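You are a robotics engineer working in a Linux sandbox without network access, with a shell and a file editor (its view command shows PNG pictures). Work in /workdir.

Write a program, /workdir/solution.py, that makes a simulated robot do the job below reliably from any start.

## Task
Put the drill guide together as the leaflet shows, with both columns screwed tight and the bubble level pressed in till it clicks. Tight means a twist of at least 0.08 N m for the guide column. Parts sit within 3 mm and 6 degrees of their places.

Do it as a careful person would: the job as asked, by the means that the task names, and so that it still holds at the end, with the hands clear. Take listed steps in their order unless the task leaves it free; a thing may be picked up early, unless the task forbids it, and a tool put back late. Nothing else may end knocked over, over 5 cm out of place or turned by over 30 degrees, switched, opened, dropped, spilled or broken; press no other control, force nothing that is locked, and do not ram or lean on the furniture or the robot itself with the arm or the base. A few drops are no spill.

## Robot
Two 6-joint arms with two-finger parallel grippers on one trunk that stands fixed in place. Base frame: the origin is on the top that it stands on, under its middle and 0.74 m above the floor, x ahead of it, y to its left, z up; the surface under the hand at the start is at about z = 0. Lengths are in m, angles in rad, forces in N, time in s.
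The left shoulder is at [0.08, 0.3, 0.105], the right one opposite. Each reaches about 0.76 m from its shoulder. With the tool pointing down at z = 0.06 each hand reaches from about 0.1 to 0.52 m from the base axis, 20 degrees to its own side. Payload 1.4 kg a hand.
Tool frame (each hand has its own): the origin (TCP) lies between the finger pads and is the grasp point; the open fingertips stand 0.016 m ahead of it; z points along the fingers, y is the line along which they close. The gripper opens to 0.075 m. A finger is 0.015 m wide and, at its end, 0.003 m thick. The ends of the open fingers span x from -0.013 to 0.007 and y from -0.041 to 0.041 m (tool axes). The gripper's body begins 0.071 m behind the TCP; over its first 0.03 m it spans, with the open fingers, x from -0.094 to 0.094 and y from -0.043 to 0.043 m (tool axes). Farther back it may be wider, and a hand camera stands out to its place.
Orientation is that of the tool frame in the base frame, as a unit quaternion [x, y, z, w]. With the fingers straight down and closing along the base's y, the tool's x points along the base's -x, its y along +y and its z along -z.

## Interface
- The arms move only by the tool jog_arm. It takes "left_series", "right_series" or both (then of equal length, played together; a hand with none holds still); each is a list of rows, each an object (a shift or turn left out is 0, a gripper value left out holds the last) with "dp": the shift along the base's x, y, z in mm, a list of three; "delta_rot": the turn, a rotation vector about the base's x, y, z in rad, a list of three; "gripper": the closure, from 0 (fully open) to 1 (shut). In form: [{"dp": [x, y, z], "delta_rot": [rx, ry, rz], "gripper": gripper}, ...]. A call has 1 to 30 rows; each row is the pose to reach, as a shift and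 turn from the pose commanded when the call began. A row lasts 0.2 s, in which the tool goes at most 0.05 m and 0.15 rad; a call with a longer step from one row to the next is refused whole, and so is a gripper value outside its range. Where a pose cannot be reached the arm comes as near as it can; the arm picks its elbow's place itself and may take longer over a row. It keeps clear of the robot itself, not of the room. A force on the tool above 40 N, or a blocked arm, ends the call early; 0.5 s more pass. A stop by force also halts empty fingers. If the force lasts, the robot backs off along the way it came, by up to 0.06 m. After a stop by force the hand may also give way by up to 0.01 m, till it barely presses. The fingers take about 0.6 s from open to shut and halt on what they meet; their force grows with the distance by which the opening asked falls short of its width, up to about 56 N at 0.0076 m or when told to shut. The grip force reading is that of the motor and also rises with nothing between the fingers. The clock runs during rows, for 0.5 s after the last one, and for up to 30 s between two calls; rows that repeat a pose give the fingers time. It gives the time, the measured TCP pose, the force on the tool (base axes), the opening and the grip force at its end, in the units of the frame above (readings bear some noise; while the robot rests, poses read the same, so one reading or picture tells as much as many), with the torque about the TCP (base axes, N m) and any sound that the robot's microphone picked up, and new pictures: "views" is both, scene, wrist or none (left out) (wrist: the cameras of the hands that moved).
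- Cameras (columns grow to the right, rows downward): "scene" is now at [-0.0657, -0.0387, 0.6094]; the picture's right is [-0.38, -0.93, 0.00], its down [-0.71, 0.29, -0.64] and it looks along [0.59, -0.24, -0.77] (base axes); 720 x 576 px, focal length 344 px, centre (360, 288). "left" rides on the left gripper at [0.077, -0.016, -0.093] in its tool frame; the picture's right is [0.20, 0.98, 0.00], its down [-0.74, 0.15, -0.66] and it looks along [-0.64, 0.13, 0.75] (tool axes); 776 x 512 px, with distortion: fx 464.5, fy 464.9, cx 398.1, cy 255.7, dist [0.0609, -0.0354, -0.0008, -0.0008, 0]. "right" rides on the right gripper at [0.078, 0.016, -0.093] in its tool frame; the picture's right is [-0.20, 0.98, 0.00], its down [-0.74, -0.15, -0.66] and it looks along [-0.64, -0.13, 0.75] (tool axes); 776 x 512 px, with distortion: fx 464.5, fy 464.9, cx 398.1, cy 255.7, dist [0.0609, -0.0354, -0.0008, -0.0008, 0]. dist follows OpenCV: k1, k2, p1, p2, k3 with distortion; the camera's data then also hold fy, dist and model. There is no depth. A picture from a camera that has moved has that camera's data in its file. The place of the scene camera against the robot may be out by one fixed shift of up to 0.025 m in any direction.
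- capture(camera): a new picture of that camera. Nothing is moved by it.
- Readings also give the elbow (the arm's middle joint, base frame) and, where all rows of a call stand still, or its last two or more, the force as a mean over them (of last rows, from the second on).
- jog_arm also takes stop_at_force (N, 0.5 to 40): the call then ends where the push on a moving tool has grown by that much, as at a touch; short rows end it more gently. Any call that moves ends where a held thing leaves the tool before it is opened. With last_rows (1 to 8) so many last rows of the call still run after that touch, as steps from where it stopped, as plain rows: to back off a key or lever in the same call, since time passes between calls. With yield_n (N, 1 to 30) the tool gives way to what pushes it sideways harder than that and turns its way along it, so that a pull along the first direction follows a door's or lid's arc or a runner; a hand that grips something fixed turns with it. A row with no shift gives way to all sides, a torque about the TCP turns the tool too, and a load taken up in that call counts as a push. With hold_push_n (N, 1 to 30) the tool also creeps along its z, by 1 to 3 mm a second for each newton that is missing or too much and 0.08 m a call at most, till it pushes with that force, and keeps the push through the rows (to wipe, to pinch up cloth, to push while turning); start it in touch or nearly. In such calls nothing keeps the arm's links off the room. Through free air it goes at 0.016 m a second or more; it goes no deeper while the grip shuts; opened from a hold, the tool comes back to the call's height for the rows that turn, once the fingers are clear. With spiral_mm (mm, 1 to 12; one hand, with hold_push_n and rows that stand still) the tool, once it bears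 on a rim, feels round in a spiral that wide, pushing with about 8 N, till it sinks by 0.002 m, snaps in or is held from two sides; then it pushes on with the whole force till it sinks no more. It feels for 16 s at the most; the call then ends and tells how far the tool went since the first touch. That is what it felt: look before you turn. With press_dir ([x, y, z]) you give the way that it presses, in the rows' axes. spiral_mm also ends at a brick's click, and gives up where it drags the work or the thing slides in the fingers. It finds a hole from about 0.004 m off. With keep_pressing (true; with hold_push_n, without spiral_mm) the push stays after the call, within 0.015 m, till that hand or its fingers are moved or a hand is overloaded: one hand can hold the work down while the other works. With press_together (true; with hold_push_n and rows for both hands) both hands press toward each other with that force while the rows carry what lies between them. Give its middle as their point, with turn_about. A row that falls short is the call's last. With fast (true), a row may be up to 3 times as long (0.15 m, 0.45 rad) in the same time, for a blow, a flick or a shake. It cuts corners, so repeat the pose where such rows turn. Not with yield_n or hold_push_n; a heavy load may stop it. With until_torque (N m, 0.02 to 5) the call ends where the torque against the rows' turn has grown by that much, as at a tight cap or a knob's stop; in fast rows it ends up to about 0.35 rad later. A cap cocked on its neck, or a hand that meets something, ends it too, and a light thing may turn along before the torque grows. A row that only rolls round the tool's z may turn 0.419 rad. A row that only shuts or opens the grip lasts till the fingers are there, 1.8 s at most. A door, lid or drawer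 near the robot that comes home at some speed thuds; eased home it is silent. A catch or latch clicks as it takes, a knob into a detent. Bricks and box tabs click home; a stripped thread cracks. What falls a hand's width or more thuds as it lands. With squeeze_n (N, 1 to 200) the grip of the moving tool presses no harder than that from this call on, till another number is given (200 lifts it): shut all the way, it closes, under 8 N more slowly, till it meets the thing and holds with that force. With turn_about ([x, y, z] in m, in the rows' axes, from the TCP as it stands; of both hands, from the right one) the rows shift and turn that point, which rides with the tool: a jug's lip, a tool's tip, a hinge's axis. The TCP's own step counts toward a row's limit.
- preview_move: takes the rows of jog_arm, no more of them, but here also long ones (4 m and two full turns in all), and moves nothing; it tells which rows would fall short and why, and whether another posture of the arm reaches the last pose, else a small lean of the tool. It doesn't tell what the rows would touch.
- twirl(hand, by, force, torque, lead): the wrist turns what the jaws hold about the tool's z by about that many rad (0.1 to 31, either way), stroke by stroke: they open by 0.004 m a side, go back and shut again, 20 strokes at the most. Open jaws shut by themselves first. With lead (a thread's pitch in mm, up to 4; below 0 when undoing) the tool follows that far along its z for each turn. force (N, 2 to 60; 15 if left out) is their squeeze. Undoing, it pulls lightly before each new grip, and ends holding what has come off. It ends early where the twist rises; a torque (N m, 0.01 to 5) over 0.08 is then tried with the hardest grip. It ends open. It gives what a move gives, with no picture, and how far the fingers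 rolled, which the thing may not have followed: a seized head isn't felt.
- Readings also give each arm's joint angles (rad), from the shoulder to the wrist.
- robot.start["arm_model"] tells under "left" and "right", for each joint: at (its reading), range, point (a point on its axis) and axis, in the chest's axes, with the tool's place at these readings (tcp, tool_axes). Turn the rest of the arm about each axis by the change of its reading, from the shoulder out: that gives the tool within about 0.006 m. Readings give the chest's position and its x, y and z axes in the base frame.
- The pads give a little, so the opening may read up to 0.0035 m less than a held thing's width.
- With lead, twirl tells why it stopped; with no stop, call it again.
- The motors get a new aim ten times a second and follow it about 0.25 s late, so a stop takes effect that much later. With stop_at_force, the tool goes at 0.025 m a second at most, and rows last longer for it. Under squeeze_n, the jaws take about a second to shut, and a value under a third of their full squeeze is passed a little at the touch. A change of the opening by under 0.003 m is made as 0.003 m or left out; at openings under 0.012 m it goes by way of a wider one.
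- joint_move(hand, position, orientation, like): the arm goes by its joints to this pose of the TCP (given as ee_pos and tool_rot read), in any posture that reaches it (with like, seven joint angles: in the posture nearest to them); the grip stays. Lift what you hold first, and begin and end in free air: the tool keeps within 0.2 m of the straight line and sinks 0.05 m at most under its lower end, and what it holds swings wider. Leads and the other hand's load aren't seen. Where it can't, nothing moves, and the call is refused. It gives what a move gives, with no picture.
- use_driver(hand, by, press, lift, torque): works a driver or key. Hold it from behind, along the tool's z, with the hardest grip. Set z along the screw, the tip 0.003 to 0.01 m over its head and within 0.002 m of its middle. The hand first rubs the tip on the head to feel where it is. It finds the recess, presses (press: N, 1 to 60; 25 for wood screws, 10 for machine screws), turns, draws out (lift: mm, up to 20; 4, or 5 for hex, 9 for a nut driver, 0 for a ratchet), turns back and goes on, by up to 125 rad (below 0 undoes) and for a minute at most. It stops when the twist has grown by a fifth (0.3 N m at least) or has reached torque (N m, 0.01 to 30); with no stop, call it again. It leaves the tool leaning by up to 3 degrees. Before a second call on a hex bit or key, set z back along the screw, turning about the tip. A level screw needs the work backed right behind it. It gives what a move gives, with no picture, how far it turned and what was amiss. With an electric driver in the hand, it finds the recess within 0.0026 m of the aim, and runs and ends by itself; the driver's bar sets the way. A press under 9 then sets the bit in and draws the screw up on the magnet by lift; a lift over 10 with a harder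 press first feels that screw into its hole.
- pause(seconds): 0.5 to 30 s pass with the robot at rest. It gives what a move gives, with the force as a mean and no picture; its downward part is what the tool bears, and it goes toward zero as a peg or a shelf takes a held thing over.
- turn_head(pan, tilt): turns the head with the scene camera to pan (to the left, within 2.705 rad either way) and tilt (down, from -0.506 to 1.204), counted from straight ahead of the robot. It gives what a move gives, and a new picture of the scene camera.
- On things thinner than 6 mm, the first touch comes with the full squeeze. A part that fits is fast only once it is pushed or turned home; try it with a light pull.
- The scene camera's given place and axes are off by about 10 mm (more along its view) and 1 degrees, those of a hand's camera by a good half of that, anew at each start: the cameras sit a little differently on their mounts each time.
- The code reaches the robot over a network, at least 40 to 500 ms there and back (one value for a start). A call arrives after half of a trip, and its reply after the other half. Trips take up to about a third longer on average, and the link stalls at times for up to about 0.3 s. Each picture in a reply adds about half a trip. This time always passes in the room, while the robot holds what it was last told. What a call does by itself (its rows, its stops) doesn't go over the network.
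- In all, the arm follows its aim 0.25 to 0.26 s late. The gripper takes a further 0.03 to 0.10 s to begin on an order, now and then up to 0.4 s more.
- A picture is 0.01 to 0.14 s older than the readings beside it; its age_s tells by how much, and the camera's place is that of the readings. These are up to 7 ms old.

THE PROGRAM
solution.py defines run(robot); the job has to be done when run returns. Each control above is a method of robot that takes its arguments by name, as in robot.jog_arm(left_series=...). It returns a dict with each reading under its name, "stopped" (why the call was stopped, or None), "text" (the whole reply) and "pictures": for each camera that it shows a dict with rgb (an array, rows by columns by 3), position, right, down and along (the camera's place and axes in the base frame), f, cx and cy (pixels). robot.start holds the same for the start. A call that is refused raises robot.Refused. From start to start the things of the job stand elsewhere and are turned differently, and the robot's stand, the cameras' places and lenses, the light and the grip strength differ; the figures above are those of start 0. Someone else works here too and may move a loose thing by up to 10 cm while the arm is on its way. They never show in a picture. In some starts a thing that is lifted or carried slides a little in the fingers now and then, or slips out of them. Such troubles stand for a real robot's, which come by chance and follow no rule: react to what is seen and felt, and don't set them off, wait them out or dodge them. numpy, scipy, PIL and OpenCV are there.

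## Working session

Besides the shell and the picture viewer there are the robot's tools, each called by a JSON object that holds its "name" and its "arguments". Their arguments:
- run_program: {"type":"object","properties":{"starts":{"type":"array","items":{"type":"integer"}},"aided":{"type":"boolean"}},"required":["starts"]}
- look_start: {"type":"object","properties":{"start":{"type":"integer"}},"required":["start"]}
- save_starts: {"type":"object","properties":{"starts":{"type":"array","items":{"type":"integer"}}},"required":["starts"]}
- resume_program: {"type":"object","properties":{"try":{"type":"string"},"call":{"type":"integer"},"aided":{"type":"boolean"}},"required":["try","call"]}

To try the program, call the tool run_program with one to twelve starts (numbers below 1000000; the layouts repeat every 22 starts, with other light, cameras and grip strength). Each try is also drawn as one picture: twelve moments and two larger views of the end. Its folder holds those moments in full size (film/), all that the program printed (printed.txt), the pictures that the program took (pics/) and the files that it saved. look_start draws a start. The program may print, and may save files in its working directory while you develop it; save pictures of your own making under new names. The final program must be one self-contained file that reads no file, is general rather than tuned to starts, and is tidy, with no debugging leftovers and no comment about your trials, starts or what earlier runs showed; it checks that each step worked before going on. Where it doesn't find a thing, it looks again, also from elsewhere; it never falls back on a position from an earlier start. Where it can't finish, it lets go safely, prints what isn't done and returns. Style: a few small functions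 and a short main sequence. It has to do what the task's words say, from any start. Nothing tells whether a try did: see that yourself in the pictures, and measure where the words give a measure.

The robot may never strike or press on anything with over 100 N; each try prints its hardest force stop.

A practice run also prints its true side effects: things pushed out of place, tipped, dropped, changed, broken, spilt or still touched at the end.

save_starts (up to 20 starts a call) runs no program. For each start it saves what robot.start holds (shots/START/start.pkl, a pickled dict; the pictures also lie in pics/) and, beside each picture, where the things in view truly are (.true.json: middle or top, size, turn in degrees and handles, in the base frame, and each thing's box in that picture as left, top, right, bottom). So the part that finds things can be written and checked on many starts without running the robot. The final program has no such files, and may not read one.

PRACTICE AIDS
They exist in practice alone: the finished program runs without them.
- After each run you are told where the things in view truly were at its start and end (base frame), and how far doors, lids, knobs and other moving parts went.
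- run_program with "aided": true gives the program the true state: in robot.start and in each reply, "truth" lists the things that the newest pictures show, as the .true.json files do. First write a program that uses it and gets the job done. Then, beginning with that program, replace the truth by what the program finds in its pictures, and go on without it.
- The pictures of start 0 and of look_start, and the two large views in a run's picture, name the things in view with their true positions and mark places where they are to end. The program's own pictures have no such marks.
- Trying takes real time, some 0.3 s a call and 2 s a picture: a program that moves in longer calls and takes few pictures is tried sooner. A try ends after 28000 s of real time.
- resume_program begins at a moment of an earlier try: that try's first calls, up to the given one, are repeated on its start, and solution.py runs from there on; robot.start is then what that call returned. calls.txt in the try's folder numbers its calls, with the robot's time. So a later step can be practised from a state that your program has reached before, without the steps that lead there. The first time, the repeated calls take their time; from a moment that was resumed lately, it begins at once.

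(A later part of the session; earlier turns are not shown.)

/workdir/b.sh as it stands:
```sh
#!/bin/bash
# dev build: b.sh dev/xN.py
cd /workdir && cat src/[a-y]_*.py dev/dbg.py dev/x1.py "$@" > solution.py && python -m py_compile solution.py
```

```bash
cd /workdir && cat src/g_find.py src/h_steps.py; for f in dbg x1 x2 x4 env fake findtest sum; do echo "#### $f"; cat dev/$f.py; done
```

```text
# ---------------------------------------------------------------- finding things

SURVEY = (((0.41, -0.13, 0.12), 80, 10), ((0.35, -0.16, 0.12), 85, 5), ((0.26, -0.18, 0.12), 85, 5))


def grid(middle, span, step):
    ticks = np.arange(-int(span / step), int(span / step) + 1) * step
    return middle + np.stack(np.meshgrid(ticks, ticks, [0.0]), -1).reshape(-1, 3)


def survey(cell):
    """Fits the camera's mount to the fingers, finds the board by the base, and looks along it."""
    arm, kit = cell.arm, cell.kit
    poses = [pose(place, aim(azimuth * DEG, lean * DEG)) for place, azimuth, lean in SURVEY]
    arm.move(pose((0.40, -0.22, 0.13), aim(60 * DEG, 10 * DEG)), poses[0])
    arm.picture().fit([arm.fingers], {arm.camera: doubt(0.5, 0.5, 6, 6)}, (40, 30) + WIDE + FINE, [])
    view = arm.picture()
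    stances = [upright(0, 0, 0, yaw * DEG) for yaw in range(-12, 13, 4)]
    spots = grid(np.array([0.405, -0.105, BOARD_TOP * MM]), 0.12, 5 * MM)
    kit.board.local = view.scan(kit.base, stances, spots, 5 * MM)[0][1] @ inverse(kit.base.local)
    view.fit([kit.base], {arm.tool: doubt(4, 4, 4, 4), kit.board: doubt(0, 3, 10, 0)}, WIDE + FINE, [])
    arm.learn(sure=False)
    for tool in poses:
        arm.move(tool)
        cell.look(wide=True)


def vantage(cell, point, azimuth=80):
    """A free pose from which the camera sees the point beyond the fingertips, looking about along the azimuth."""
    options = []
    for turn in (0, 20, -20, 45, -45, 70, -70):
        for height, lean in ((0.12, 0), (0.13, 10), (0.15, 20), (0.18, 30), (0.22, 40)):
            turned = aim((azimuth + turn) * DEG, lean * DEG)
            sight = turned @ (-0.42, 0, 0.91)
            back = (height + turned[2] @ cell.arm.camera.local[:3, 3] - point[2]) / sight[2]
            tool = pose(point + back * sight - turned @ cell.arm.camera.local[:3, 3], turned)
            room = cell.kit.clearance([tool], cell.spheres(), [cell.held])[0] / 0.025
            options.append((min(1, cell.arm.leeway([tool]) / 0.15, room) - abs(turn) / 150 - lean / 100, tool))
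    return max(options, key=lambda option: option[0])[1]


def stances(part):
    """The ways in which the part can rest on a flat top, with its middle over the origin."""
    radius, height = part.size
    if part.name in ("carriage", "base"):
        return [upright(0, 0, 0, heading(part.world) + yaw * DEG) for yaw in range(-90, 90, 5)]
    turns = np.arange(0, np.pi * (1 if part.name in ("pin", "spring", "column") else 2), min(0.4, 12 * MM / height))
    return [np.eye(4)] + [pose(radius * UP, lying(turn)) @ pose(-height / 2 * UP) for turn in turns]


def lying(direction):
    """The axes of a rod that lies with its top in that direction and its x downward."""
    return rotation(direction * UP) @ rotation((0, np.pi / 2, 0))


def match(cell, part, start, views):
    """Fits the part to the views from a pose; gives how well each bears it out, from 0 to 1, and the pose."""
    pivot = Body("pivot", None, pose(carry(start, part.size[1] / 2 * UP)))
    part.attach(pivot, start)
    wide = doubt(0.3, 5, 5, 1) if part.name in ("carriage", "base") else doubt(8, 6, 6, 6)
    views[0].fit([part], {pivot: wide}, WIDE[2 - len(views):] + FINE, cell.kit.bodies, views[1:])
    part.attach(cell.kit.board)
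    scores = []
    for view in views:
        count, share = view.tally([part])
        contrast = view.scan(part, [pose(-part.middle) @ part.world], part.middle[None], 2 * MM)
        scores.append((count, share, contrast[0][0] if contrast else 0))
    return scores, part.world


# ---------------------------------------------------------------- taking and fitting parts

# In mm, degrees and N: the point gripped on the part, its place ahead of the tool's origin, the leans of the tool that
# suit, the part's width, the squeeze, the lift that frees it from its packing, and where it is gripped when it lies.
Grip = namedtuple("Grip", "point depth leans width force lift lying")
GRIPS = {"bushing": Grip((0, 0, 23.5), 9, (5, 12, 20), 25, 30, 25, 22),
         "pin": Grip((0, 0, 33), 6, (15, 20, 25), 12, 30, 30, 28),
         "level": Grip((0, 0, 13), 10, (20, 25), 18, 30, 20, 11),
         "column": Grip((0, 0, 72.5), 15, (22, 26, 30), 16, 35, 25, 55),
         "spring": Grip((0, 0, 54), 6, (45, 50), 23, 20, 25, 50),
         "carriage": Grip((-36, 0, 17), 6, (32, 36), 38, 55, 20, None),
         "spindle": Grip((0, 0, 110), 7, (55, 58, 62), 19, 40, 64, 110)}

# A place in the base's frame, in mm: where, the height of the part's foot as it enters, as it is let go and at home,
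# and the part's axes there if they matter.
Seat = namedtuple("Seat", "at mouth rest home turn", defaults=[None])
AZIMUTHS = np.arange(-30, 121, 10)
NUDGES = ((0, 0), (0, 0), (0, 1.3), (0, -1.3), (1.3, 0), (-1.3, 0), (0, 2.5), (0, -2.5), (1.5, 1.5), (-1.5, -1.5),
          (1.5, -1.5), (-1.5, 1.5))
HOVER = 18
PITCH = 1.5
BACK = np.array([0.65, 0.0, -0.76])


def hold(grip, azimuth, lean):
    """The tool's pose in the frame of the part that it grips."""
    return pose(np.array(grip.point) * MM, aim(azimuth * DEG, lean * DEG)) @ pose((MM, 0, -grip.depth * MM))


def backed(tool, distance):
    """The tool's pose drawn back along its camera's line of sight."""
    return tool @ pose(BACK * distance * MM)


def opening(part):
    return (GRIPS[part.name].width + 18) * MM


def holds(cell, part):
    return abs(cell.arm.fingers.width / MM - GRIPS[part.name].width) < 4


def check_hold(cell, part):
    if not holds(cell, part):
        raise Trouble(f"the {part.name} is not in the hand")


def seated(cell, seat, height):
    return cell.kit.base.world @ pose(np.array([*seat.at, height]) * MM, np.eye(3) if seat.turn is None else seat.turn)


def placing(cell, seat, height):
    """The tool's pose that puts the held part at that height on the seat's axis."""
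    return seated(cell, seat, height) @ inverse(cell.in_hand())


def foot(cell, part):
    """Where the part's foot is in the base's frame, in mm."""
    return carry(inverse(cell.kit.base.world), part.world[:3, 3]) / MM


def best_turn(cell, part, grasp, seat):
    """How well the grasp suits at the seat, and the seat turned so that the hand has most room."""
    axis = seated(cell, seat, 100)[None, :3, 3]
    around = [body for body in cell.kit.bodies if body is part or body.name == "column" and body.distance(axis) < 0]
    options = []
    for azimuth in AZIMUTHS if seat.turn is None else [75]:
        turn = rotation((azimuth * DEG - np.arctan2(grasp[1, 2], grasp[0, 2])) * UP)
        turned = seat._replace(turn=turn) if seat.turn is None else seat
        above, down = (seated(cell, turned, height) @ grasp for height in (seat.mouth + HOVER, seat.rest))
        ease = cell.ease([above, down, backed(down, 25), backed(down, 50)], opening(part), around)
        options.append((ease - 0.005 * abs(azimuth - 75), turned))
    return max(options, key=lambda option: option[0])


def best_grasp(cell, part, seat):
    """The hold on the part that suits best, both where it is and at its seat."""
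    grip, options = GRIPS[part.name], []
    for rank, lean in enumerate(grip.leans):
        there = best_turn(cell, part, hold(grip, 0, lean), seat)[0]
        for azimuth in [0] if part.name == "carriage" else AZIMUTHS - heading(part.world) / DEG:
            tool = part.world @ hold(grip, azimuth, lean)
            way = [backed(tool, 45), backed(tool, 22), tool, pose(grip.lift * MM * UP) @ tool]
            here = cell.ease(way, opening(part), [part]) - 0.002 * abs(azimuth - 75)
            options.append((min(here, there) + 0.2 * here - 0.1 * rank, way))
    for ease, way in sorted(options, key=lambda option: -option[0]):
        if ease > -0.3 and cell.arm.clears_body(way):
            return grip, inverse(part.world) @ way[2]
    raise Trouble(f"the hand has no room at the {part.name}")


def pick(cell, part, grip, grasp):
    arm = cell.arm
    cell.wanted = part
    arm.open(opening(part))
    cell.travel(backed(part.world @ grasp, 45))
    for distance in (22, 0):
        arm.move(backed(part.world @ grasp, distance), stride=0.012)
        if not cell.look().shows([part], 0.4):
            raise Trouble(f"the {part.name} is not where it was")
    arm.grip(grip.force)
    check_hold(cell, part)
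    cell.look(doubts={part: doubt(1, 1, 1, 0.3)})
    cell.clasp(part, np.array(grip.point) * MM, grasp[:3, 1])


def lift(cell, part, height):
    """Raises the part straight up to the height at which it is carried, as far as the arm reaches."""
    arm, rise = cell.arm, GRIPS[part.name].lift
    while rise < height - foot(cell, part)[2]:
        higher = [pose((rise + 10) * MM * UP) @ arm.tool.world]
        if arm.leeway(higher) < 0.12 or cell.kit.clearance(higher, cell.spheres(), [part])[0] < 3 * MM:
            break
        rise += 10
    arm.shift(rise * MM * UP, stride=0.012)
    check_hold(cell, part)
    cell.look(wide=True)


def centre(cell, part, seat, height):
    """Brings the part's foot over the seat at that height."""
    for share in (1, 0.7, 0.7, 0.7, 0.7, 0.7):
        cell.arm.move(between(cell.arm.tool.world, placing(cell, seat, height), share), stride=0.008)
        check_hold(cell, part)
        cell.look()
        if np.linalg.norm(foot(cell, part)[:2] - seat.at) < 0.6:
            return


def lower(cell, part, seat):
    """Lowers the part till it is down or held up; gives how far the hand trails its command, in mm."""
    height, lag = foot(cell, part)[2], 0
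    while height > seat.rest + 0.7 and lag < 6:
        step = 8 - lag if height > seat.mouth - 4 else 20
        target = max(height - step, seat.rest - 1.5)
        free = cell.arm.move(placing(cell, seat, target), stride=0.004, stop_at_force=12)
        check_hold(cell, part)
        cell.look()
        height = foot(cell, part)[2]
        lag = max(0, lag + height - target) if free else 6
    return lag


def gauge(cell, column, seat):
    """Stands the column on the plate beside its stud, which tells how far below the fingers its foot is."""
    beside = seat._replace(at=np.add(seat.at, (0, -18)), mouth=0, rest=0)
    centre(cell, column, beside, foot(cell, column)[2])
    lag = lower(cell, column, beside)
    slide = (foot(cell, column)[2] - PLATE_TOP) * MM
    cell.grasp = cell.pads.local = pose(-slide * cell.arm.tool.world[2, :3]) @ cell.pads.local
    cell.arm.shift((lag + 18) * MM * UP, stride=0.006)
    cell.look()


def insert(cell, part, seat):
    """Carries the part to its seat and lowers it; where it catches, it is lifted and tried a little to one side."""
    seat = best_turn(cell, part, inverse(cell.in_hand()), seat)[1]
    if part.name == "spindle":
        cell.travel(backed(placing(cell, seat, seat.mouth - 40), 110))
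    cell.travel(placing(cell, seat, seat.mouth + HOVER))
    height = seat.mouth
    for count, nudge in enumerate(NUDGES):
        nudged = seat._replace(at=np.add(seat.at, nudge))
        centre(cell, part, nudged, height + 3)
        lag = lower(cell, part, nudged)
        height = foot(cell, part)[2]
        if height < seat.rest + 2:
            return seat
        cell.arm.shift((lag + 10) * MM * UP, stride=0.006)
        cell.look(wide=True)
        if part.name == "column" and count == 0:
            gauge(cell, part, seat)
            height = seat.mouth
    raise Trouble(f"the {part.name} does not go into its place")


def let_go(cell, part, seat):
    cell.arm.open(opening(part))
    part.attach(cell.kit.base, seated(cell, seat, seat.home))
    cell.held = None


def withdraw(cell, part, loose):
    for distance in (25, 25):
        cell.arm.move(backed(cell.arm.tool.world, distance), stride=0.012)
        view = cell.look(doubts={part: loose})
    return view


def bring(cell, part, seat):
    pick(cell, part, *best_grasp(cell, part, seat))
    lift(cell, part, seat.mouth + HOVER)
    let_go(cell, part, insert(cell, part, seat))


def fit_part(cell, part, seat):
    bring(cell, part, seat)
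    withdraw(cell, part, doubt(0.3, 0.3, 0.1, 0.5))


def press_level(cell, level, seat):
    arm = cell.arm
    arm.open(0.003)

    def above(height):
        return pose(seated(cell, seat, seat.home + 15 + height)[:3, 3], aim(75 * DEG, 0)) @ pose((0, 0, -15.5 * MM))

    cell.travel(above(15))
    arm.move(above(4), stride=0.008)
    cell.look()
    arm.move(above(1), stride=0.008)
    for _ in range(10):
        if arm.clicks or not arm.jog([{"dp": [0, 0, -3]}] * 2):
            break
    arm.move(above(20))
    arm.open(0.05)
    level.attach(cell.kit.base, seated(cell, seat, 24.2))
    cell.look(doubts={level: doubt(0, 0, 0.1, 1)})
    if not arm.clicks:
        raise Trouble("the level did not click")


def gripping(column, azimuth):
    return pose(column.world[:3, 3]) @ hold(GRIPS["column"], azimuth, 28)


def stroke(cell, column, force, sweep, **options):
    """Grips the column, turns it clockwise by the sweep and returns open; tells whether the turn was stopped."""
    arm = cell.arm

    def around(first, last):
        return [gripping(column, azimuth) for azimuth in np.linspace(first, last, 14)]

    now = np.arctan2(*arm.tool.world[1::-1, 2]) / DEG
    arm.move(*around(now, 80)[1 if abs(now - 80) > 15 else -1:])
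    cell.look()
    arm.move(gripping(column, 80), stride=0.008)
    arm.grip(force)
    check_hold(cell, column)
    free = arm.move(*around(80, 80 - sweep)[1:], **options)
    arm.open(0.03)
    return not free


def screw(cell, column):
    """Runs the column down its stud, then tightens it till the twist rises twice running."""
    for _ in range(5):
        left = foot(cell, column)[2] - PLATE_TOP
        if left < 0.6:
            break
        for _ in range(int(np.clip(left / PITCH * 4, 2, 14))):
            stroke(cell, column, 15, 90)
            column.local = column.local @ pose(-PITCH / 4 * MM * UP * (foot(cell, column)[2] > PLATE_TOP))
        cell.arm.move(gripping(column, 30))
        cell.arm.move(backed(gripping(column, 70), 30))
        cell.look(doubts={column: doubt(0, 0, 0, 2)})
    stops = 0
    for _ in range(20):
        stops = stops + 1 if stroke(cell, column, 38, 45, until_torque=0.14) else 0
        if stops == 2:
            break
    withdraw(cell, column, doubt(0, 0, 0, 1))
    if stops < 2 or foot(cell, column)[2] > PLATE_TOP + 1.2:
        raise Trouble("the column is not tight")


def fit_column(cell, column, at):
    bring(cell, column, Seat(at, STUD_TOP, 36, 36))
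    screw(cell, column)


def set_aside(cell, carriage):
    bring(cell, carriage, Seat((85, -105), 0, 0, 0, np.eye(3)))
    carriage.attach(cell.kit.board)
    withdraw(cell, carriage, doubt(0, 2, 2, 0))


def assemble(cell):
    parts = cell.kit.parts
    carriage, level = parts["carriage"][0], parts["level"][0]
    survey(cell)
    fit_part(cell, parts["bushing"][0], Seat((0, 0), PLATE_TOP, 15, 15))
    for pin, at in zip(parts["pin"], PIN_HOLES):
        fit_part(cell, pin, Seat(at, PLATE_TOP, 16, 16))
    fit_part(cell, level, Seat(RECESS, PLATE_TOP, 28, 28))
    press_level(cell, level, Seat(RECESS, PLATE_TOP, 28, 28))
    set_aside(cell, carriage)
    for column, at in zip(parts["column"], STUDS):
        fit_column(cell, column, at)
    for spring, at in zip(parts["spring"], STUDS):
        fit_part(cell, spring, Seat(at, 180, 42, PLATE_TOP))
    fit_part(cell, carriage, Seat((0, 0), 180, 100, 100, np.eye(3)))
    fit_part(cell, parts["spindle"][0], Seat((0, 0), 124, 33, 33))
    cell.travel(pose((0.33, -0.26, 0.15), aim(50 * DEG, 25 * DEG)))
#### dbg

# ======================= dev harness =======================
import pickle, os, time, sys
np.set_printoptions(linewidth=220,suppress=True,precision=2)
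_kit=Kit.__init__
def _k(s): _kit(s); s.all=list(s.bodies)
Kit.__init__=_k
LOG=[]; NPIC=[0]; OUT=[]
def say(*a):
    OUT.append(' '.join(str(x) for x in a))
def overlay(view,bodies,others=None,z=1):
    im=(255*(view.rgb[:,:,::-1].clip(0,255)/255.)**0.7).astype(np.uint8)
    if z!=1: im=cv2.resize(im,None,fx=z,fy=z,interpolation=cv2.INTER_CUBIC)
    for b in bodies:
        rows=view.outline(b,[o for o in (others or bodies) if o.blocks])
        if not len(rows): continue
        px,n,_=view.pixels(b,rows); f,_,w=view.match(b,rows,2); e=np.abs(((f-px)*n).sum(1))
        for u,ok in zip(px,(e<1.2)&(w>.1)): cv2.circle(im,tuple(np.int32(np.round(((u+.5)*z-.5)*16))),14,(0,255,0) if ok else (0,0,255),-1,cv2.LINE_AA,4)
    return im[::-1,::-1].copy()
def fmt(T): return f"{np.round(T[:3,3]*1000,1)} r{np.round(rotvec(T[:3,:3])/DEG,1)}"
class Spy:
    def __init__(s,robot): s._r=robot; s.start=robot.start; s.Refused=robot.Refused; s.n=0
    def __getattr__(s,name):
        f=getattr(s._r,name)
        def call(**kw):
            r=f(**kw); s.n+=1
            if name=='capture': NPIC[0]+=1; s.truth=r.get('truth'); return r
            if 'right_ee_pos' not in r: say(f'  [{s.n}] {name}',r['text']); return r
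            extra=[l for l in r['text'].split('\n') if not l.startswith(('left_','right_','chest','head','time_s','right joints','stops so'))]
            rows=kw.get('right_series'); d=''
            if rows: d=f"n{len(rows)} dp{np.round(rows[-1].get('dp',[0,0,0]),1)} dr{np.round(np.array(rows[-1].get('delta_rot',[0,0,0]))/DEG,1)}"+(f" g{rows[-1]['gripper']:.2f}" if 'gripper' in rows[-1] else '')
            o={k:(np.round(v,3) if not isinstance(v,str) else v) for k,v in kw.items() if k!='right_series'}
            say(f"  [{s.n}] t{r['time_s']:.0f} {name if name!='jog_arm' else ''}{d} {' '.join(f'{k}={v}' for k,v in o.items())} -> {np.round(np.array(r['right_ee_pos'])*1000,1)} F{np.array(r['right_wrist_force'])} M{np.array(r['right_moment'])} w{r['right_width']*1000:.1f} gf{r['right_finger_force']}",*(['>>']+extra if extra else []))
            return r
        return call
def record(view,arm,kit,tag,before=None):
    bodies=kit.bodies
    im=overlay(view,bodies+[arm.fingers]); cv2.putText(im,f'{NPIC[0]} {tag}',(5,25),0,0.7,(0,255,255),2)
    cv2.imwrite(f'v{NPIC[0]:03d}.jpg',im,[cv2.IMWRITE_JPEG_QUALITY,85])
    LOG.append(dict(n=NPIC[0],tag=tag,before=before,after=state(arm,kit),read=arm.read,q=arm.angles,w=arm.fingers.width,linkage=dict(arm.linkage.__dict__),known=[kit.all.index(b) for b in kit.bodies],truth=getattr(arm.robot,'truth',None)))
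    say(f"  pic{NPIC[0]} {tag} tcp{np.round(arm.tool.world[:3,3]*1000,1)} off{np.round(change(arm.read,arm.tool.world)[:3]*1000,1)} fix{np.round(change([x for x in before if x[0]=='tool'][0][2],arm.tool.world)[:3]*1000,1)} "+' '.join(f"{b.name[:4]}{c}/{h:.2f}" for b,(c,h) in view.support.items() if c>=10))
def state(arm,kit):
    al=kit.all+[arm.tool,arm.camera,CELL[0].pads]
    return [(b.name,al.index(b.parent) if b.parent else None,b.local.copy()) for b in al]
def finish():
    open('trace.txt','w').write('\n'.join(OUT)+'\n'); pickle.dump(LOG,open('log.pkl','wb'))
#### x1
TAG=['']; CELL=[None]
_look=Cell.look
def look(s,wide=False,doubts=(),tag=''):
    CELL[0]=s; b=state(s.arm,s.kit); g=s.grasp; v=_look(s,wide,doubts); record(v,s.arm,s.kit,tag or TAG[0],b)
    if s.held: say('     held',fmt(inverse(s.kit.base.world)@s.held.world),'SLID' if g is not s.grasp else '',tr(s.arm.robot,s.held.name))
    for p in doubts:
        if p is not s.held: say('     ',p.name,fmt(inverse(s.kit.base.world)@p.world),tr(s.arm.robot,p.name))
    return v
Cell.look=look
_refit=View.refit
def refit(v,b,m,*a):
    l=m.local; h=v.tally(b); r=_refit(v,b,m,*a)
    if r: say('     REFIT',m.name,np.round(change(l,m.local)/doubt(1,1,1,1),1),np.round(h,2),np.round(v.tally(b),2))
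    return r
View.refit=refit
def tr(robot,*names):
    t=getattr(robot,'truth',None) or []
    if isinstance(t,dict): t=t.get('things',[])
    return ' | '.join(f"{x['name'][-8:]} {np.round(np.array(x['centre'])*1000,1)} y{x['yaw']} t{x.get('tilt')}" for x in t if any(' '+n in x['name'] for n in names))
def _wrap(name):
    f=globals()[name]
    def g(*a,**k):
        t=time.process_time()
        if not name.startswith('best'): say('==',name,*[x.name if isinstance(x,Body) else x.at for x in a[1:] if isinstance(x,(Body,Seat))]); TAG[0]=name
        try: r=f(*a,**k)
        except Trouble as e: say('   !!',name,e); raise
        if name=='best_grasp' and r is not None: T=a[1].world@r[1]; say('   grasp az',round(np.arctan2(-T[1,0],-T[0,0])/DEG),'lean',round(np.arccos(-r[1][2,2])/DEG),'cpu',round(time.process_time()-t,1))
        if name=='best_turn' and TAG[0]=='insert': say('      yaw',np.round(r[0],2),np.round(heading(pose(turn=r[1].turn))/DEG))
        return r
    globals()[name]=g
for _n in ('pick','lift','insert','gauge','let_go','press_level','screw','best_grasp','best_turn','find','put_down'):
    if _n in globals(): _wrap(_n)
_route=Cell.route
def route(s,goal):
    t=time.process_time(); r=_route(s,goal); say('   route',[np.round(p[:3,3]*1000) for p in r],'cpu',round(time.process_time()-t,1)); return r
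Cell.route=route
def restore(robot,no,run,pic):
    now=robot.start; st=pickle.load(open(f'/workdir/shots/{no}/start.pkl','rb')); robot.start=st
    c=Cell(robot); CELL[0]=c; e=[e for e in pickle.load(open(f'/workdir/runs/{run}/log.pkl','rb')) if e['n']<=pic][-1]
    al=c.kit.all+[c.arm.tool,c.arm.camera,c.pads]
    for b,(n,par,loc) in zip(al,e['after']):
        b.parent=al[par] if par is not None else None; b.local=loc
        if b.parent is c.pads: c.held=b
    c.grasp=c.pads.local.copy(); c.arm.linkage.__dict__.update(e['linkage'])
    c.arm.take(now); NPIC[0]=pic
    return c
#### x2
def run(robot):
    t0=time.time()
    try: assemble(Cell(Spy(robot)))
    except Trouble as t: say('TROUBLE',t); print(t)
    finally: finish(); print('real',round(time.time()-t0),'cpu',round(time.process_time()),'pics',NPIC[0])
#### x4
def run(robot):
    t0=time.time(); c=Cell(Spy(robot)); P=c.kit.parts; a=c.arm
    rng=np.random.default_rng(int(robot.start['pictures']['right']['rgb'].sum()))
    try:
        survey(c)
        jobs=[(P['bushing'][0],Seat((0,0),PLATE_TOP,15,15)),(P['pin'][0],Seat(PIN_HOLES[0],PLATE_TOP,16,16)),(P['level'][0],Seat(RECESS,PLATE_TOP,28,28)),
              (P['column'][0],Seat(STUDS[0],STUD_TOP,36,36)),(P['spring'][1],Seat(STUDS[0],180,42,30)),(P['carriage'][0],Seat((0,0),180,100,100,np.eye(3))),(P['spindle'][0],Seat((0,0),124,33,33))]
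        for part,seat in jobs:
            try:
                pick(c,part,*best_grasp(c,part,seat)); lift(c,part,min(seat.mouth+HOVER,rng.uniform(50,110)))
                seat=best_turn(c,part,inverse(c.in_hand()),seat)[1]
                way=c.route(placing(c,seat,seat.mouth+HOVER)); p=line(a.tool.world,way[0],0.025); k=int(rng.integers(1,len(p)+1)) if part.name not in('spring','carriage','spindle') else min(len(p),int(rng.integers(1,4)))
                rows=a.rows(a.read,a.follow(p[:k])[0]); rows[max(0,k-2)]['gripper']=0.3
                a.jog(rows+rows[-1:]); say('DROP',part.name,fmt(part.world))
            except Trouble as t: say('TROUBLE',t)
            spot=part.world[:3,3]*(1,1,0); c.held=None; part.attach(c.kit.board); c.kit.bodies.remove(part); c.wanted=None
            try:
                a.open(0.075); c.look(tag='here '+part.name); c.travel(vantage(c,spot)); LOG[-1]['tag']='near '+part.name; LOG[-1]['spot']=spot
            except Trouble as t: say('TROUBLE',t)
        TAG[0]='sweep'
        for x,y,az in ((.2,-.1,60),(.2,.03,60),(0,.03,80),(0,-.13,80),(-.2,-.12,80),(-.2,.03,80),(-.05,-.05,0)):
            try: c.travel(vantage(c,carry(c.kit.board.world,(x,y,0)),az))
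            except Trouble as t: say('TROUBLE',t)
    except Trouble as t: say('TROUBLE',t); print(t)
    finally: finish(); print('real',round(time.time()-t0),'cpu',round(time.process_time()),'pics',NPIC[0])
#### env
import glob,pickle,numpy as np,sys
exec(''.join(open(f).read() for f in sorted(glob.glob('/workdir/src/[a-z]_*.py')) if not f.endswith('z_main.py')))
np.set_printoptions(linewidth=220,suppress=True,precision=2)
def load_start(n): return pickle.load(open(f'/workdir/shots/{n}/start.pkl','rb'))
import json,os,copy
sys.path.insert(0,'/workdir/dev'); from mont import mont
exec(open('/workdir/dev/dbg.py').read())
def run_dir(r): return sorted(glob.glob(f'/workdir/runs/{r}*'))[0]
def pics_of(r): return [f for f in sorted(glob.glob(run_dir(r)+'/pics/*_right.json'))]
def load_pic(f):
    p=json.load(open(f)); p['rgb']=cv2.imread(f[:-5]+'.png')[:,:,::-1].copy(); return p
def replay(r,n,which='after',f=None):
    "kit, tool, view for logged picture n of run r"
    e=[e for e in pickle.load(open(run_dir(r)+'/log.pkl','rb')) if e['n']==n][-1]
    kit=Kit(); tool=Body('tool'); cam=Body('camera',tool); fing=Fingers('fingers',tool); fing.adjust(e['w'])
    al=kit.bodies+[tool,cam,Body('pads',tool)]
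    for b,(nm,par,loc) in zip(al,e[which]): b.parent=al[par] if par is not None else None; b.local=loc
    fs=pics_of(r); first=min(x['n'] for x in pickle.load(open(run_dir(r)+'/log.pkl','rb')))
    return kit,tool,View(load_pic(fs[n if first<4 else n-first+(len(fs)>0 and fs[0].endswith('000_right.json'))]),cam,fing),e
def crop(view,bodies,others,P,size=140,z=4,plain=False):
    im=overlay(view,[] if plain else bodies,others,z); u=(view.project(carry(inverse(view.camera.world),P))+.5)*z
    u=np.array([im.shape[1],im.shape[0]])-u; h=size*z//2
    return cv2.getRectSubPix(im,(2*h,2*h),tuple(map(float,u)))
#### fake
# a cell without a robot, in the state of a logged picture
exec(open('/workdir/dev/env.py').read())
class Fake:
    class Refused(Exception): pass
    def __init__(s,no): s.start=load_start(no%22)
    def preview_move(s,**k): return {'text':''}
def fake(r,n,which='after'):
    e=[e for e in pickle.load(open(run_dir(r)+'/log.pkl','rb')) if e['n']<=n][-1]
    c=Cell(Fake(int(run_dir(r).split('start')[-1]))); al=c.kit.all+[c.arm.tool,c.arm.camera,c.pads]
    for b,(nm,par,loc) in zip(al,e[which]):
        b.parent=al[par] if par is not None else None; b.local=loc
        if b.parent is c.pads: c.held=b
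    c.grasp=c.pads.local; c.arm.read,c.arm.angles=e['read'],e['q']; c.arm.fingers.adjust(e['w'])
    if 'linkage' in e: c.arm.linkage.__dict__.update(e['linkage']); c.kit.bodies=[c.kit.all[k] for k in e['known']]
    c.arm.learn(False)
    fs=pics_of(r); c.arm.picture=lambda: View(load_pic(fs[n]),c.arm.camera,c.arm.fingers)
    return c,e
#### findtest
exec(open('/workdir/dev/fake.py').read())
KEY=dict(bushing='bushing',pin='fence pin',level='level',column='column',spring='spring',carriage='carriage',spindle='spindle')
def things(e):
    t=e['truth'] or []
    return t.get('things',[]) if isinstance(t,dict) else t
def cases(prefix,names=None):
    "run, part index, truth centre (map frame), tilt, picture numbers"
    for d in sorted(glob.glob(f'/workdir/runs/{prefix}*')):
        r=d.split('/')[-1]; L=pickle.load(open(d+'/log.pkl','rb')); kit=Kit()
        for i,e in enumerate(L):
            if not e['tag'].startswith('here '): continue
            name=e['tag'][5:]
            if names and name not in names: continue
            k=[k for k in set(L[i-1]['known'])-set(e['known'])][0]
            c,_=fake(r,e['n']); TB=None; 
            for f in L[:i+2]:
                for x in things(f):
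                    if x['name']=='drill guide parts board': TB=upright(*x['centre'][:2],0,x['yaw']*DEG)
            M=c.kit.board.world@inverse(TB); others=[b.middle for b in c.kit.bodies if b.name==name]; best=None
            for f in L[i:i+2]+L[i+2:]:
                for x in things(f):
                    if KEY[name] in x['name'] and 'drill guide' not in x['name']:
                        p=carry(M,np.array(x['centre']))
                        if best is None and all(np.linalg.norm(p-o)>0.015 for o in others): best=(p,x['tilt'])
            if best: yield r,k,name,best[0],best[1],[f['n'] for f in L[i:i+2]]+[f['n'] for f in L if f['tag']=='sweep']
#### sum
# one line per step: grasp, seat ease, number of looks, retries
import sys,glob,re
for d in sorted(glob.glob(f'/workdir/runs/{sys.argv[1]}*')):
    try: L=open(d+'/trace.txt').read().split('\n')
    except Exception: continue
    out=[]; cur=None
    for l in L:
        if l.startswith('== '):
            w=l.split(); cur=dict(k=w[1],n=w[2] if len(w)>2 else '',p=0,x=''); out.append(cur)
        elif cur is None: continue
        elif l.startswith('  pic'): cur['p']+=1
        elif 'grasp az' in l: w=l.split(); cur['x']+=f' {w[2]}/{w[4]}'
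        elif l.startswith('      yaw') and cur['k']=='insert': w=l.split(); cur['x']+=f' e{w[1]}y{w[2][:-2]}'
        elif 'watch' in l and cur['k']=='insert': cur['x']+='w'+('!' if 'SLID' in l else '')
        elif l.startswith('TROUBLE'): cur['x']+=' '+l
    print(d[14:],' '.join((f"| {c['n'][:4]}" if c['k']=='pick' else c['k'][0].upper())+f"{c['p']}{c['x']}" for c in out if c['k']!='let_go'))
```

```bash
cd /workdir && ./b.sh dev/x2.py
ls runs | tail -12
```

```text
021_start19
021_start2
021_start20
021_start21
022_start0
022_start10
022_start3
022_start4
022_start5
022_start6
022_start8
022_start9
```

{"name": "run_program", "arguments": {"starts": [0,13,21,19], "aided": true}}

```text
start 0: the program ran to its end; ended at 746 s after 392 calls; force stops 0; side effects: none; picture: runs/023_start0/film.png
truly, at the start (base frame, m): drill guide base middle [0.415, -0.108, 0.033], turned -4.0 degrees; guide bushing middle [0.195, -0.185, 0.026], turned -4.0 degrees; fence pin middle [0.247, -0.189, 0.033], turned -4.0 degrees; fence pin middle [0.293, -0.192, 0.033], turned -4.0 degrees; return spring middle [0.226, -0.123, 0.047], turned -4.0 degrees; return spring middle [0.291, -0.127, 0.047], turned -4.0 degrees; guide carriage middle [0.592, -0.161, 0.024], turned -4.0 degrees; drill spindle middle [0.617, -0.082, 0.079], turned -4.0 degrees; bubble level middle [0.549, -0.215, 0.02], turned -4.0 degrees; guide column middle [0.193, -0.058, 0.087], turned -4.0 degrees; guide column middle [0.268, -0.063, 0.087], turned -4.0 degrees; drill guide leaflet middle [0.451, 0.154, 0.133], turned 9.0 degrees; drill guide parts board middle [0.413, -0.137, 0.013], turned -4.0 degrees; bit stand middle [0.617, -0.083, 0.043], turned -4.0 degrees
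truly, at the end (base frame, m): drill guide base middle [0.416, -0.108, 0.033], turned -4.0 degrees; guide bushing middle [0.416, -0.108, 0.041], turned 64.0 degrees; fence pin middle [0.394, -0.07, 0.049], turned -5.0 degrees; fence pin middle [0.442, -0.073, 0.049], turned -6.0 degrees; return spring middle [0.226, -0.123, 0.047], turned -4.0 degrees; return spring middle [0.291, -0.127, 0.047], turned -4.0 degrees; guide carriage middle [0.493, -0.217, 0.024], turned -4.0 degrees; drill spindle middle [0.617, -0.082, 0.079], turned -4.0 degrees; bubble level middle [0.413, -0.141, 0.044], turned -5.0 degrees; guide column middle [0.193, -0.058, 0.087], turned -4.0 degrees; guide column middle [0.464, -0.111, 0.117], turned -13.0 degrees; drill guide parts board middle [0.414, -0.137, 0.013], turned -4.0 degrees; drill guide leaflet middle [0.451, 0.154, 0.133], turned 9.0 degrees; bit stand middle [0.618, -0.083, 0.043], turned -4.0 degrees
the column is not tight
real 1322 cpu 51 pics 117

start 13: the program ran to its end; ended at 964 s after 487 calls; force stops 0; side effects: none; picture: runs/023_start13/film.png
truly, at the start (base frame, m): drill guide base middle [0.411, -0.103, 0.033], turned -1.0 degrees; guide bushing middle [0.195, -0.193, 0.026], turned -1.0 degrees; fence pin middle [0.247, -0.193, 0.033], turned -1.0 degrees; fence pin middle [0.293, -0.194, 0.033], turned -1.0 degrees; return spring middle [0.223, -0.129, 0.047], turned -1.0 degrees; return spring middle [0.288, -0.13, 0.047], turned -1.0 degrees; guide carriage middle [0.591, -0.147, 0.024], turned -1.0 degrees; drill spindle middle [0.611, -0.066, 0.079], turned -1.0 degrees; bubble level middle [0.55, -0.202, 0.02], turned -1.0 degrees; guide column middle [0.186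, -0.066, 0.087], turned -1.0 degrees; guide column middle [0.261, -0.066, 0.087], turned -1.0 degrees; drill guide leaflet middle [0.472, 0.121, 0.133], turned -2.0 degrees; drill guide parts board middle [0.411, -0.133, 0.013], turned -1.0 degrees; bit stand middle [0.612, -0.067, 0.043], turned -1.0 degrees
truly, at the end (base frame, m): drill guide base middle [0.412, -0.103, 0.033], turned -1.0 degrees; guide bushing middle [0.411, -0.103, 0.041], turned 72.0 degrees; fence pin middle [0.388, -0.066, 0.049], turned -5.0 degrees; fence pin middle [0.436, -0.067, 0.049], turned -7.0 degrees; return spring middle [0.223, -0.129, 0.047], turned -1.0 degrees; return spring middle [0.288, -0.13, 0.047], turned -1.0 degrees; guide carriage middle [0.498, -0.208, 0.024], turned -1.0 degrees; drill spindle middle [0.611, -0.067, 0.079], turned -1.0 degrees; bubble level middle [0.411, -0.137, 0.044], turned -5.0 degrees; guide column middle [0.187, -0.066, 0.087], turned -1.0 degrees; guide column middle [0.46, -0.104, 0.117], turned -5.0 degrees; drill guide parts board middle [0.411, -0.133, 0.013], turned -1.0 degrees; drill guide leaflet middle [0.472, 0.121, 0.133], turned -2.0 degrees; bit stand middle [0.612, -0.067, 0.043], turned -1.0 degrees
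the column is not tight
real 1730 cpu 64 pics 139

start 21: the program ran to its end; ended at 510 s after 335 calls; force stops 0; side effects: none; picture: runs/023_start21/film.png
truly, at the start (base frame, m): drill guide base middle [0.407, -0.09, 0.033], turned -3.0 degrees; guide bushing middle [0.188, -0.172, 0.026], turned -3.0 degrees; fence pin middle [0.24, -0.174, 0.033], turned -3.0 degrees; fence pin middle [0.286, -0.176, 0.033], turned -3.0 degrees; return spring middle [0.218, -0.109, 0.047], turned -3.0 degrees; return spring middle [0.283, -0.112, 0.047], turned -3.0 degrees; guide carriage middle [0.585, -0.14, 0.024], turned -3.0 degrees; drill spindle middle [0.609, -0.06, 0.079], turned -3.0 degrees; bubble level middle [0.542, -0.194, 0.02], turned -3.0 degrees; guide column middle [0.184, -0.045, 0.087], turned -3.0 degrees; guide column middle [0.259, -0.048, 0.087], turned -3.0 degrees; drill guide leaflet middle [0.41, 0.164, 0.133], turned 7.0 degrees; drill guide parts board middle [0.406, -0.12, 0.013], turned -3.0 degrees; bit stand middle [0.608, -0.061, 0.043], turned -3.0 degrees
truly, at the end (base frame, m): drill guide base middle [0.407, -0.09, 0.033], turned -3.0 degrees; guide bushing middle [0.408, -0.09, 0.041], turned 66.0 degrees; fence pin middle [0.385, -0.053, 0.049], turned -3.0 degrees; fence pin middle [0.433, -0.055, 0.049], turned -3.0 degrees; return spring middle [0.218, -0.109, 0.047], turned -3.0 degrees; return spring middle [0.283, -0.112, 0.047], turned -3.0 degrees; guide carriage middle [0.488, -0.198, 0.024], turned -3.0 degrees; drill spindle middle [0.608, -0.06, 0.079], turned -3.0 degrees; bubble level middle [0.406, -0.124, 0.044], turned -5.0 degrees; guide column middle [0.184, -0.045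, 0.087], turned -3.0 degrees; guide column middle [0.455, -0.092, 0.117], turned -3.0 degrees; drill guide parts board middle [0.406, -0.12, 0.013], turned -3.0 degrees; drill guide leaflet middle [0.41, 0.164, 0.133], turned 7.0 degrees; bit stand middle [0.609, -0.061, 0.043], turned -3.0 degrees
the column is not tight
real 983 cpu 51 pics 111

start 19: the program ran to its end; ended at 1334 s after 701 calls; force stops 0; side effects: none; picture: runs/023_start19/film.png
truly, at the start (base frame, m): drill guide base middle [0.406, -0.089, 0.033], turned -4.0 degrees; guide bushing middle [0.184, -0.164, 0.026], turned -4.0 degrees; fence pin middle [0.236, -0.168, 0.033], turned -4.0 degrees; fence pin middle [0.282, -0.172, 0.033], turned -4.0 degrees; return spring middle [0.216, -0.102, 0.047], turned -4.0 degrees; return spring middle [0.281, -0.107, 0.047], turned -4.0 degrees; guide carriage middle [0.582, -0.145, 0.024], turned -4.0 degrees; drill spindle middle [0.608, -0.066, 0.079], turned -4.0 degrees; bubble level middle [0.538, -0.197, 0.02], turned -4.0 degrees; guide column middle [0.184, -0.037, 0.087], turned -4.0 degrees; guide column middle [0.259, -0.042, 0.087], turned -4.0 degrees; drill guide leaflet middle [0.4, 0.167, 0.133], turned 10.0 degrees; drill guide parts board middle [0.403, -0.119, 0.013], turned -4.0 degrees; bit stand middle [0.608, -0.067, 0.043], turned -4.0 degrees
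truly, at the end (base frame, m): drill guide base middle [0.406, -0.089, 0.033], turned -5.0 degrees; guide bushing middle [0.406, -0.089, 0.041], turned -14.0 degrees; fence pin middle [0.385, -0.051, 0.049], turned -5.0 degrees; fence pin middle [0.433, -0.055, 0.049], turned -5.0 degrees; return spring middle [0.359, -0.085, 0.077], turned -19.0 degrees; return spring middle [0.454, -0.093, 0.077], turned -8.0 degrees; guide carriage middle [0.406, -0.089, 0.124], turned -4.0 degrees; drill spindle middle [0.406, -0.089, 0.109], turned 26.0 degrees; bubble level middle [0.403, -0.123, 0.044], turned -5.0 degrees; guide column middle [0.358, -0.085, 0.117], turned -3.0 degrees; guide column middle [0.454, -0.093, 0.117], turned -23.0 degrees; drill guide leaflet middle [0.4, 0.167, 0.133], turned 10.0 degrees; drill guide parts board middle [0.404, -0.119, 0.013], turned -4.0 degrees; bit stand middle [0.608, -0.067, 0.043], turned -4.0 degrees
real 2364 cpu 104 pics 233
```

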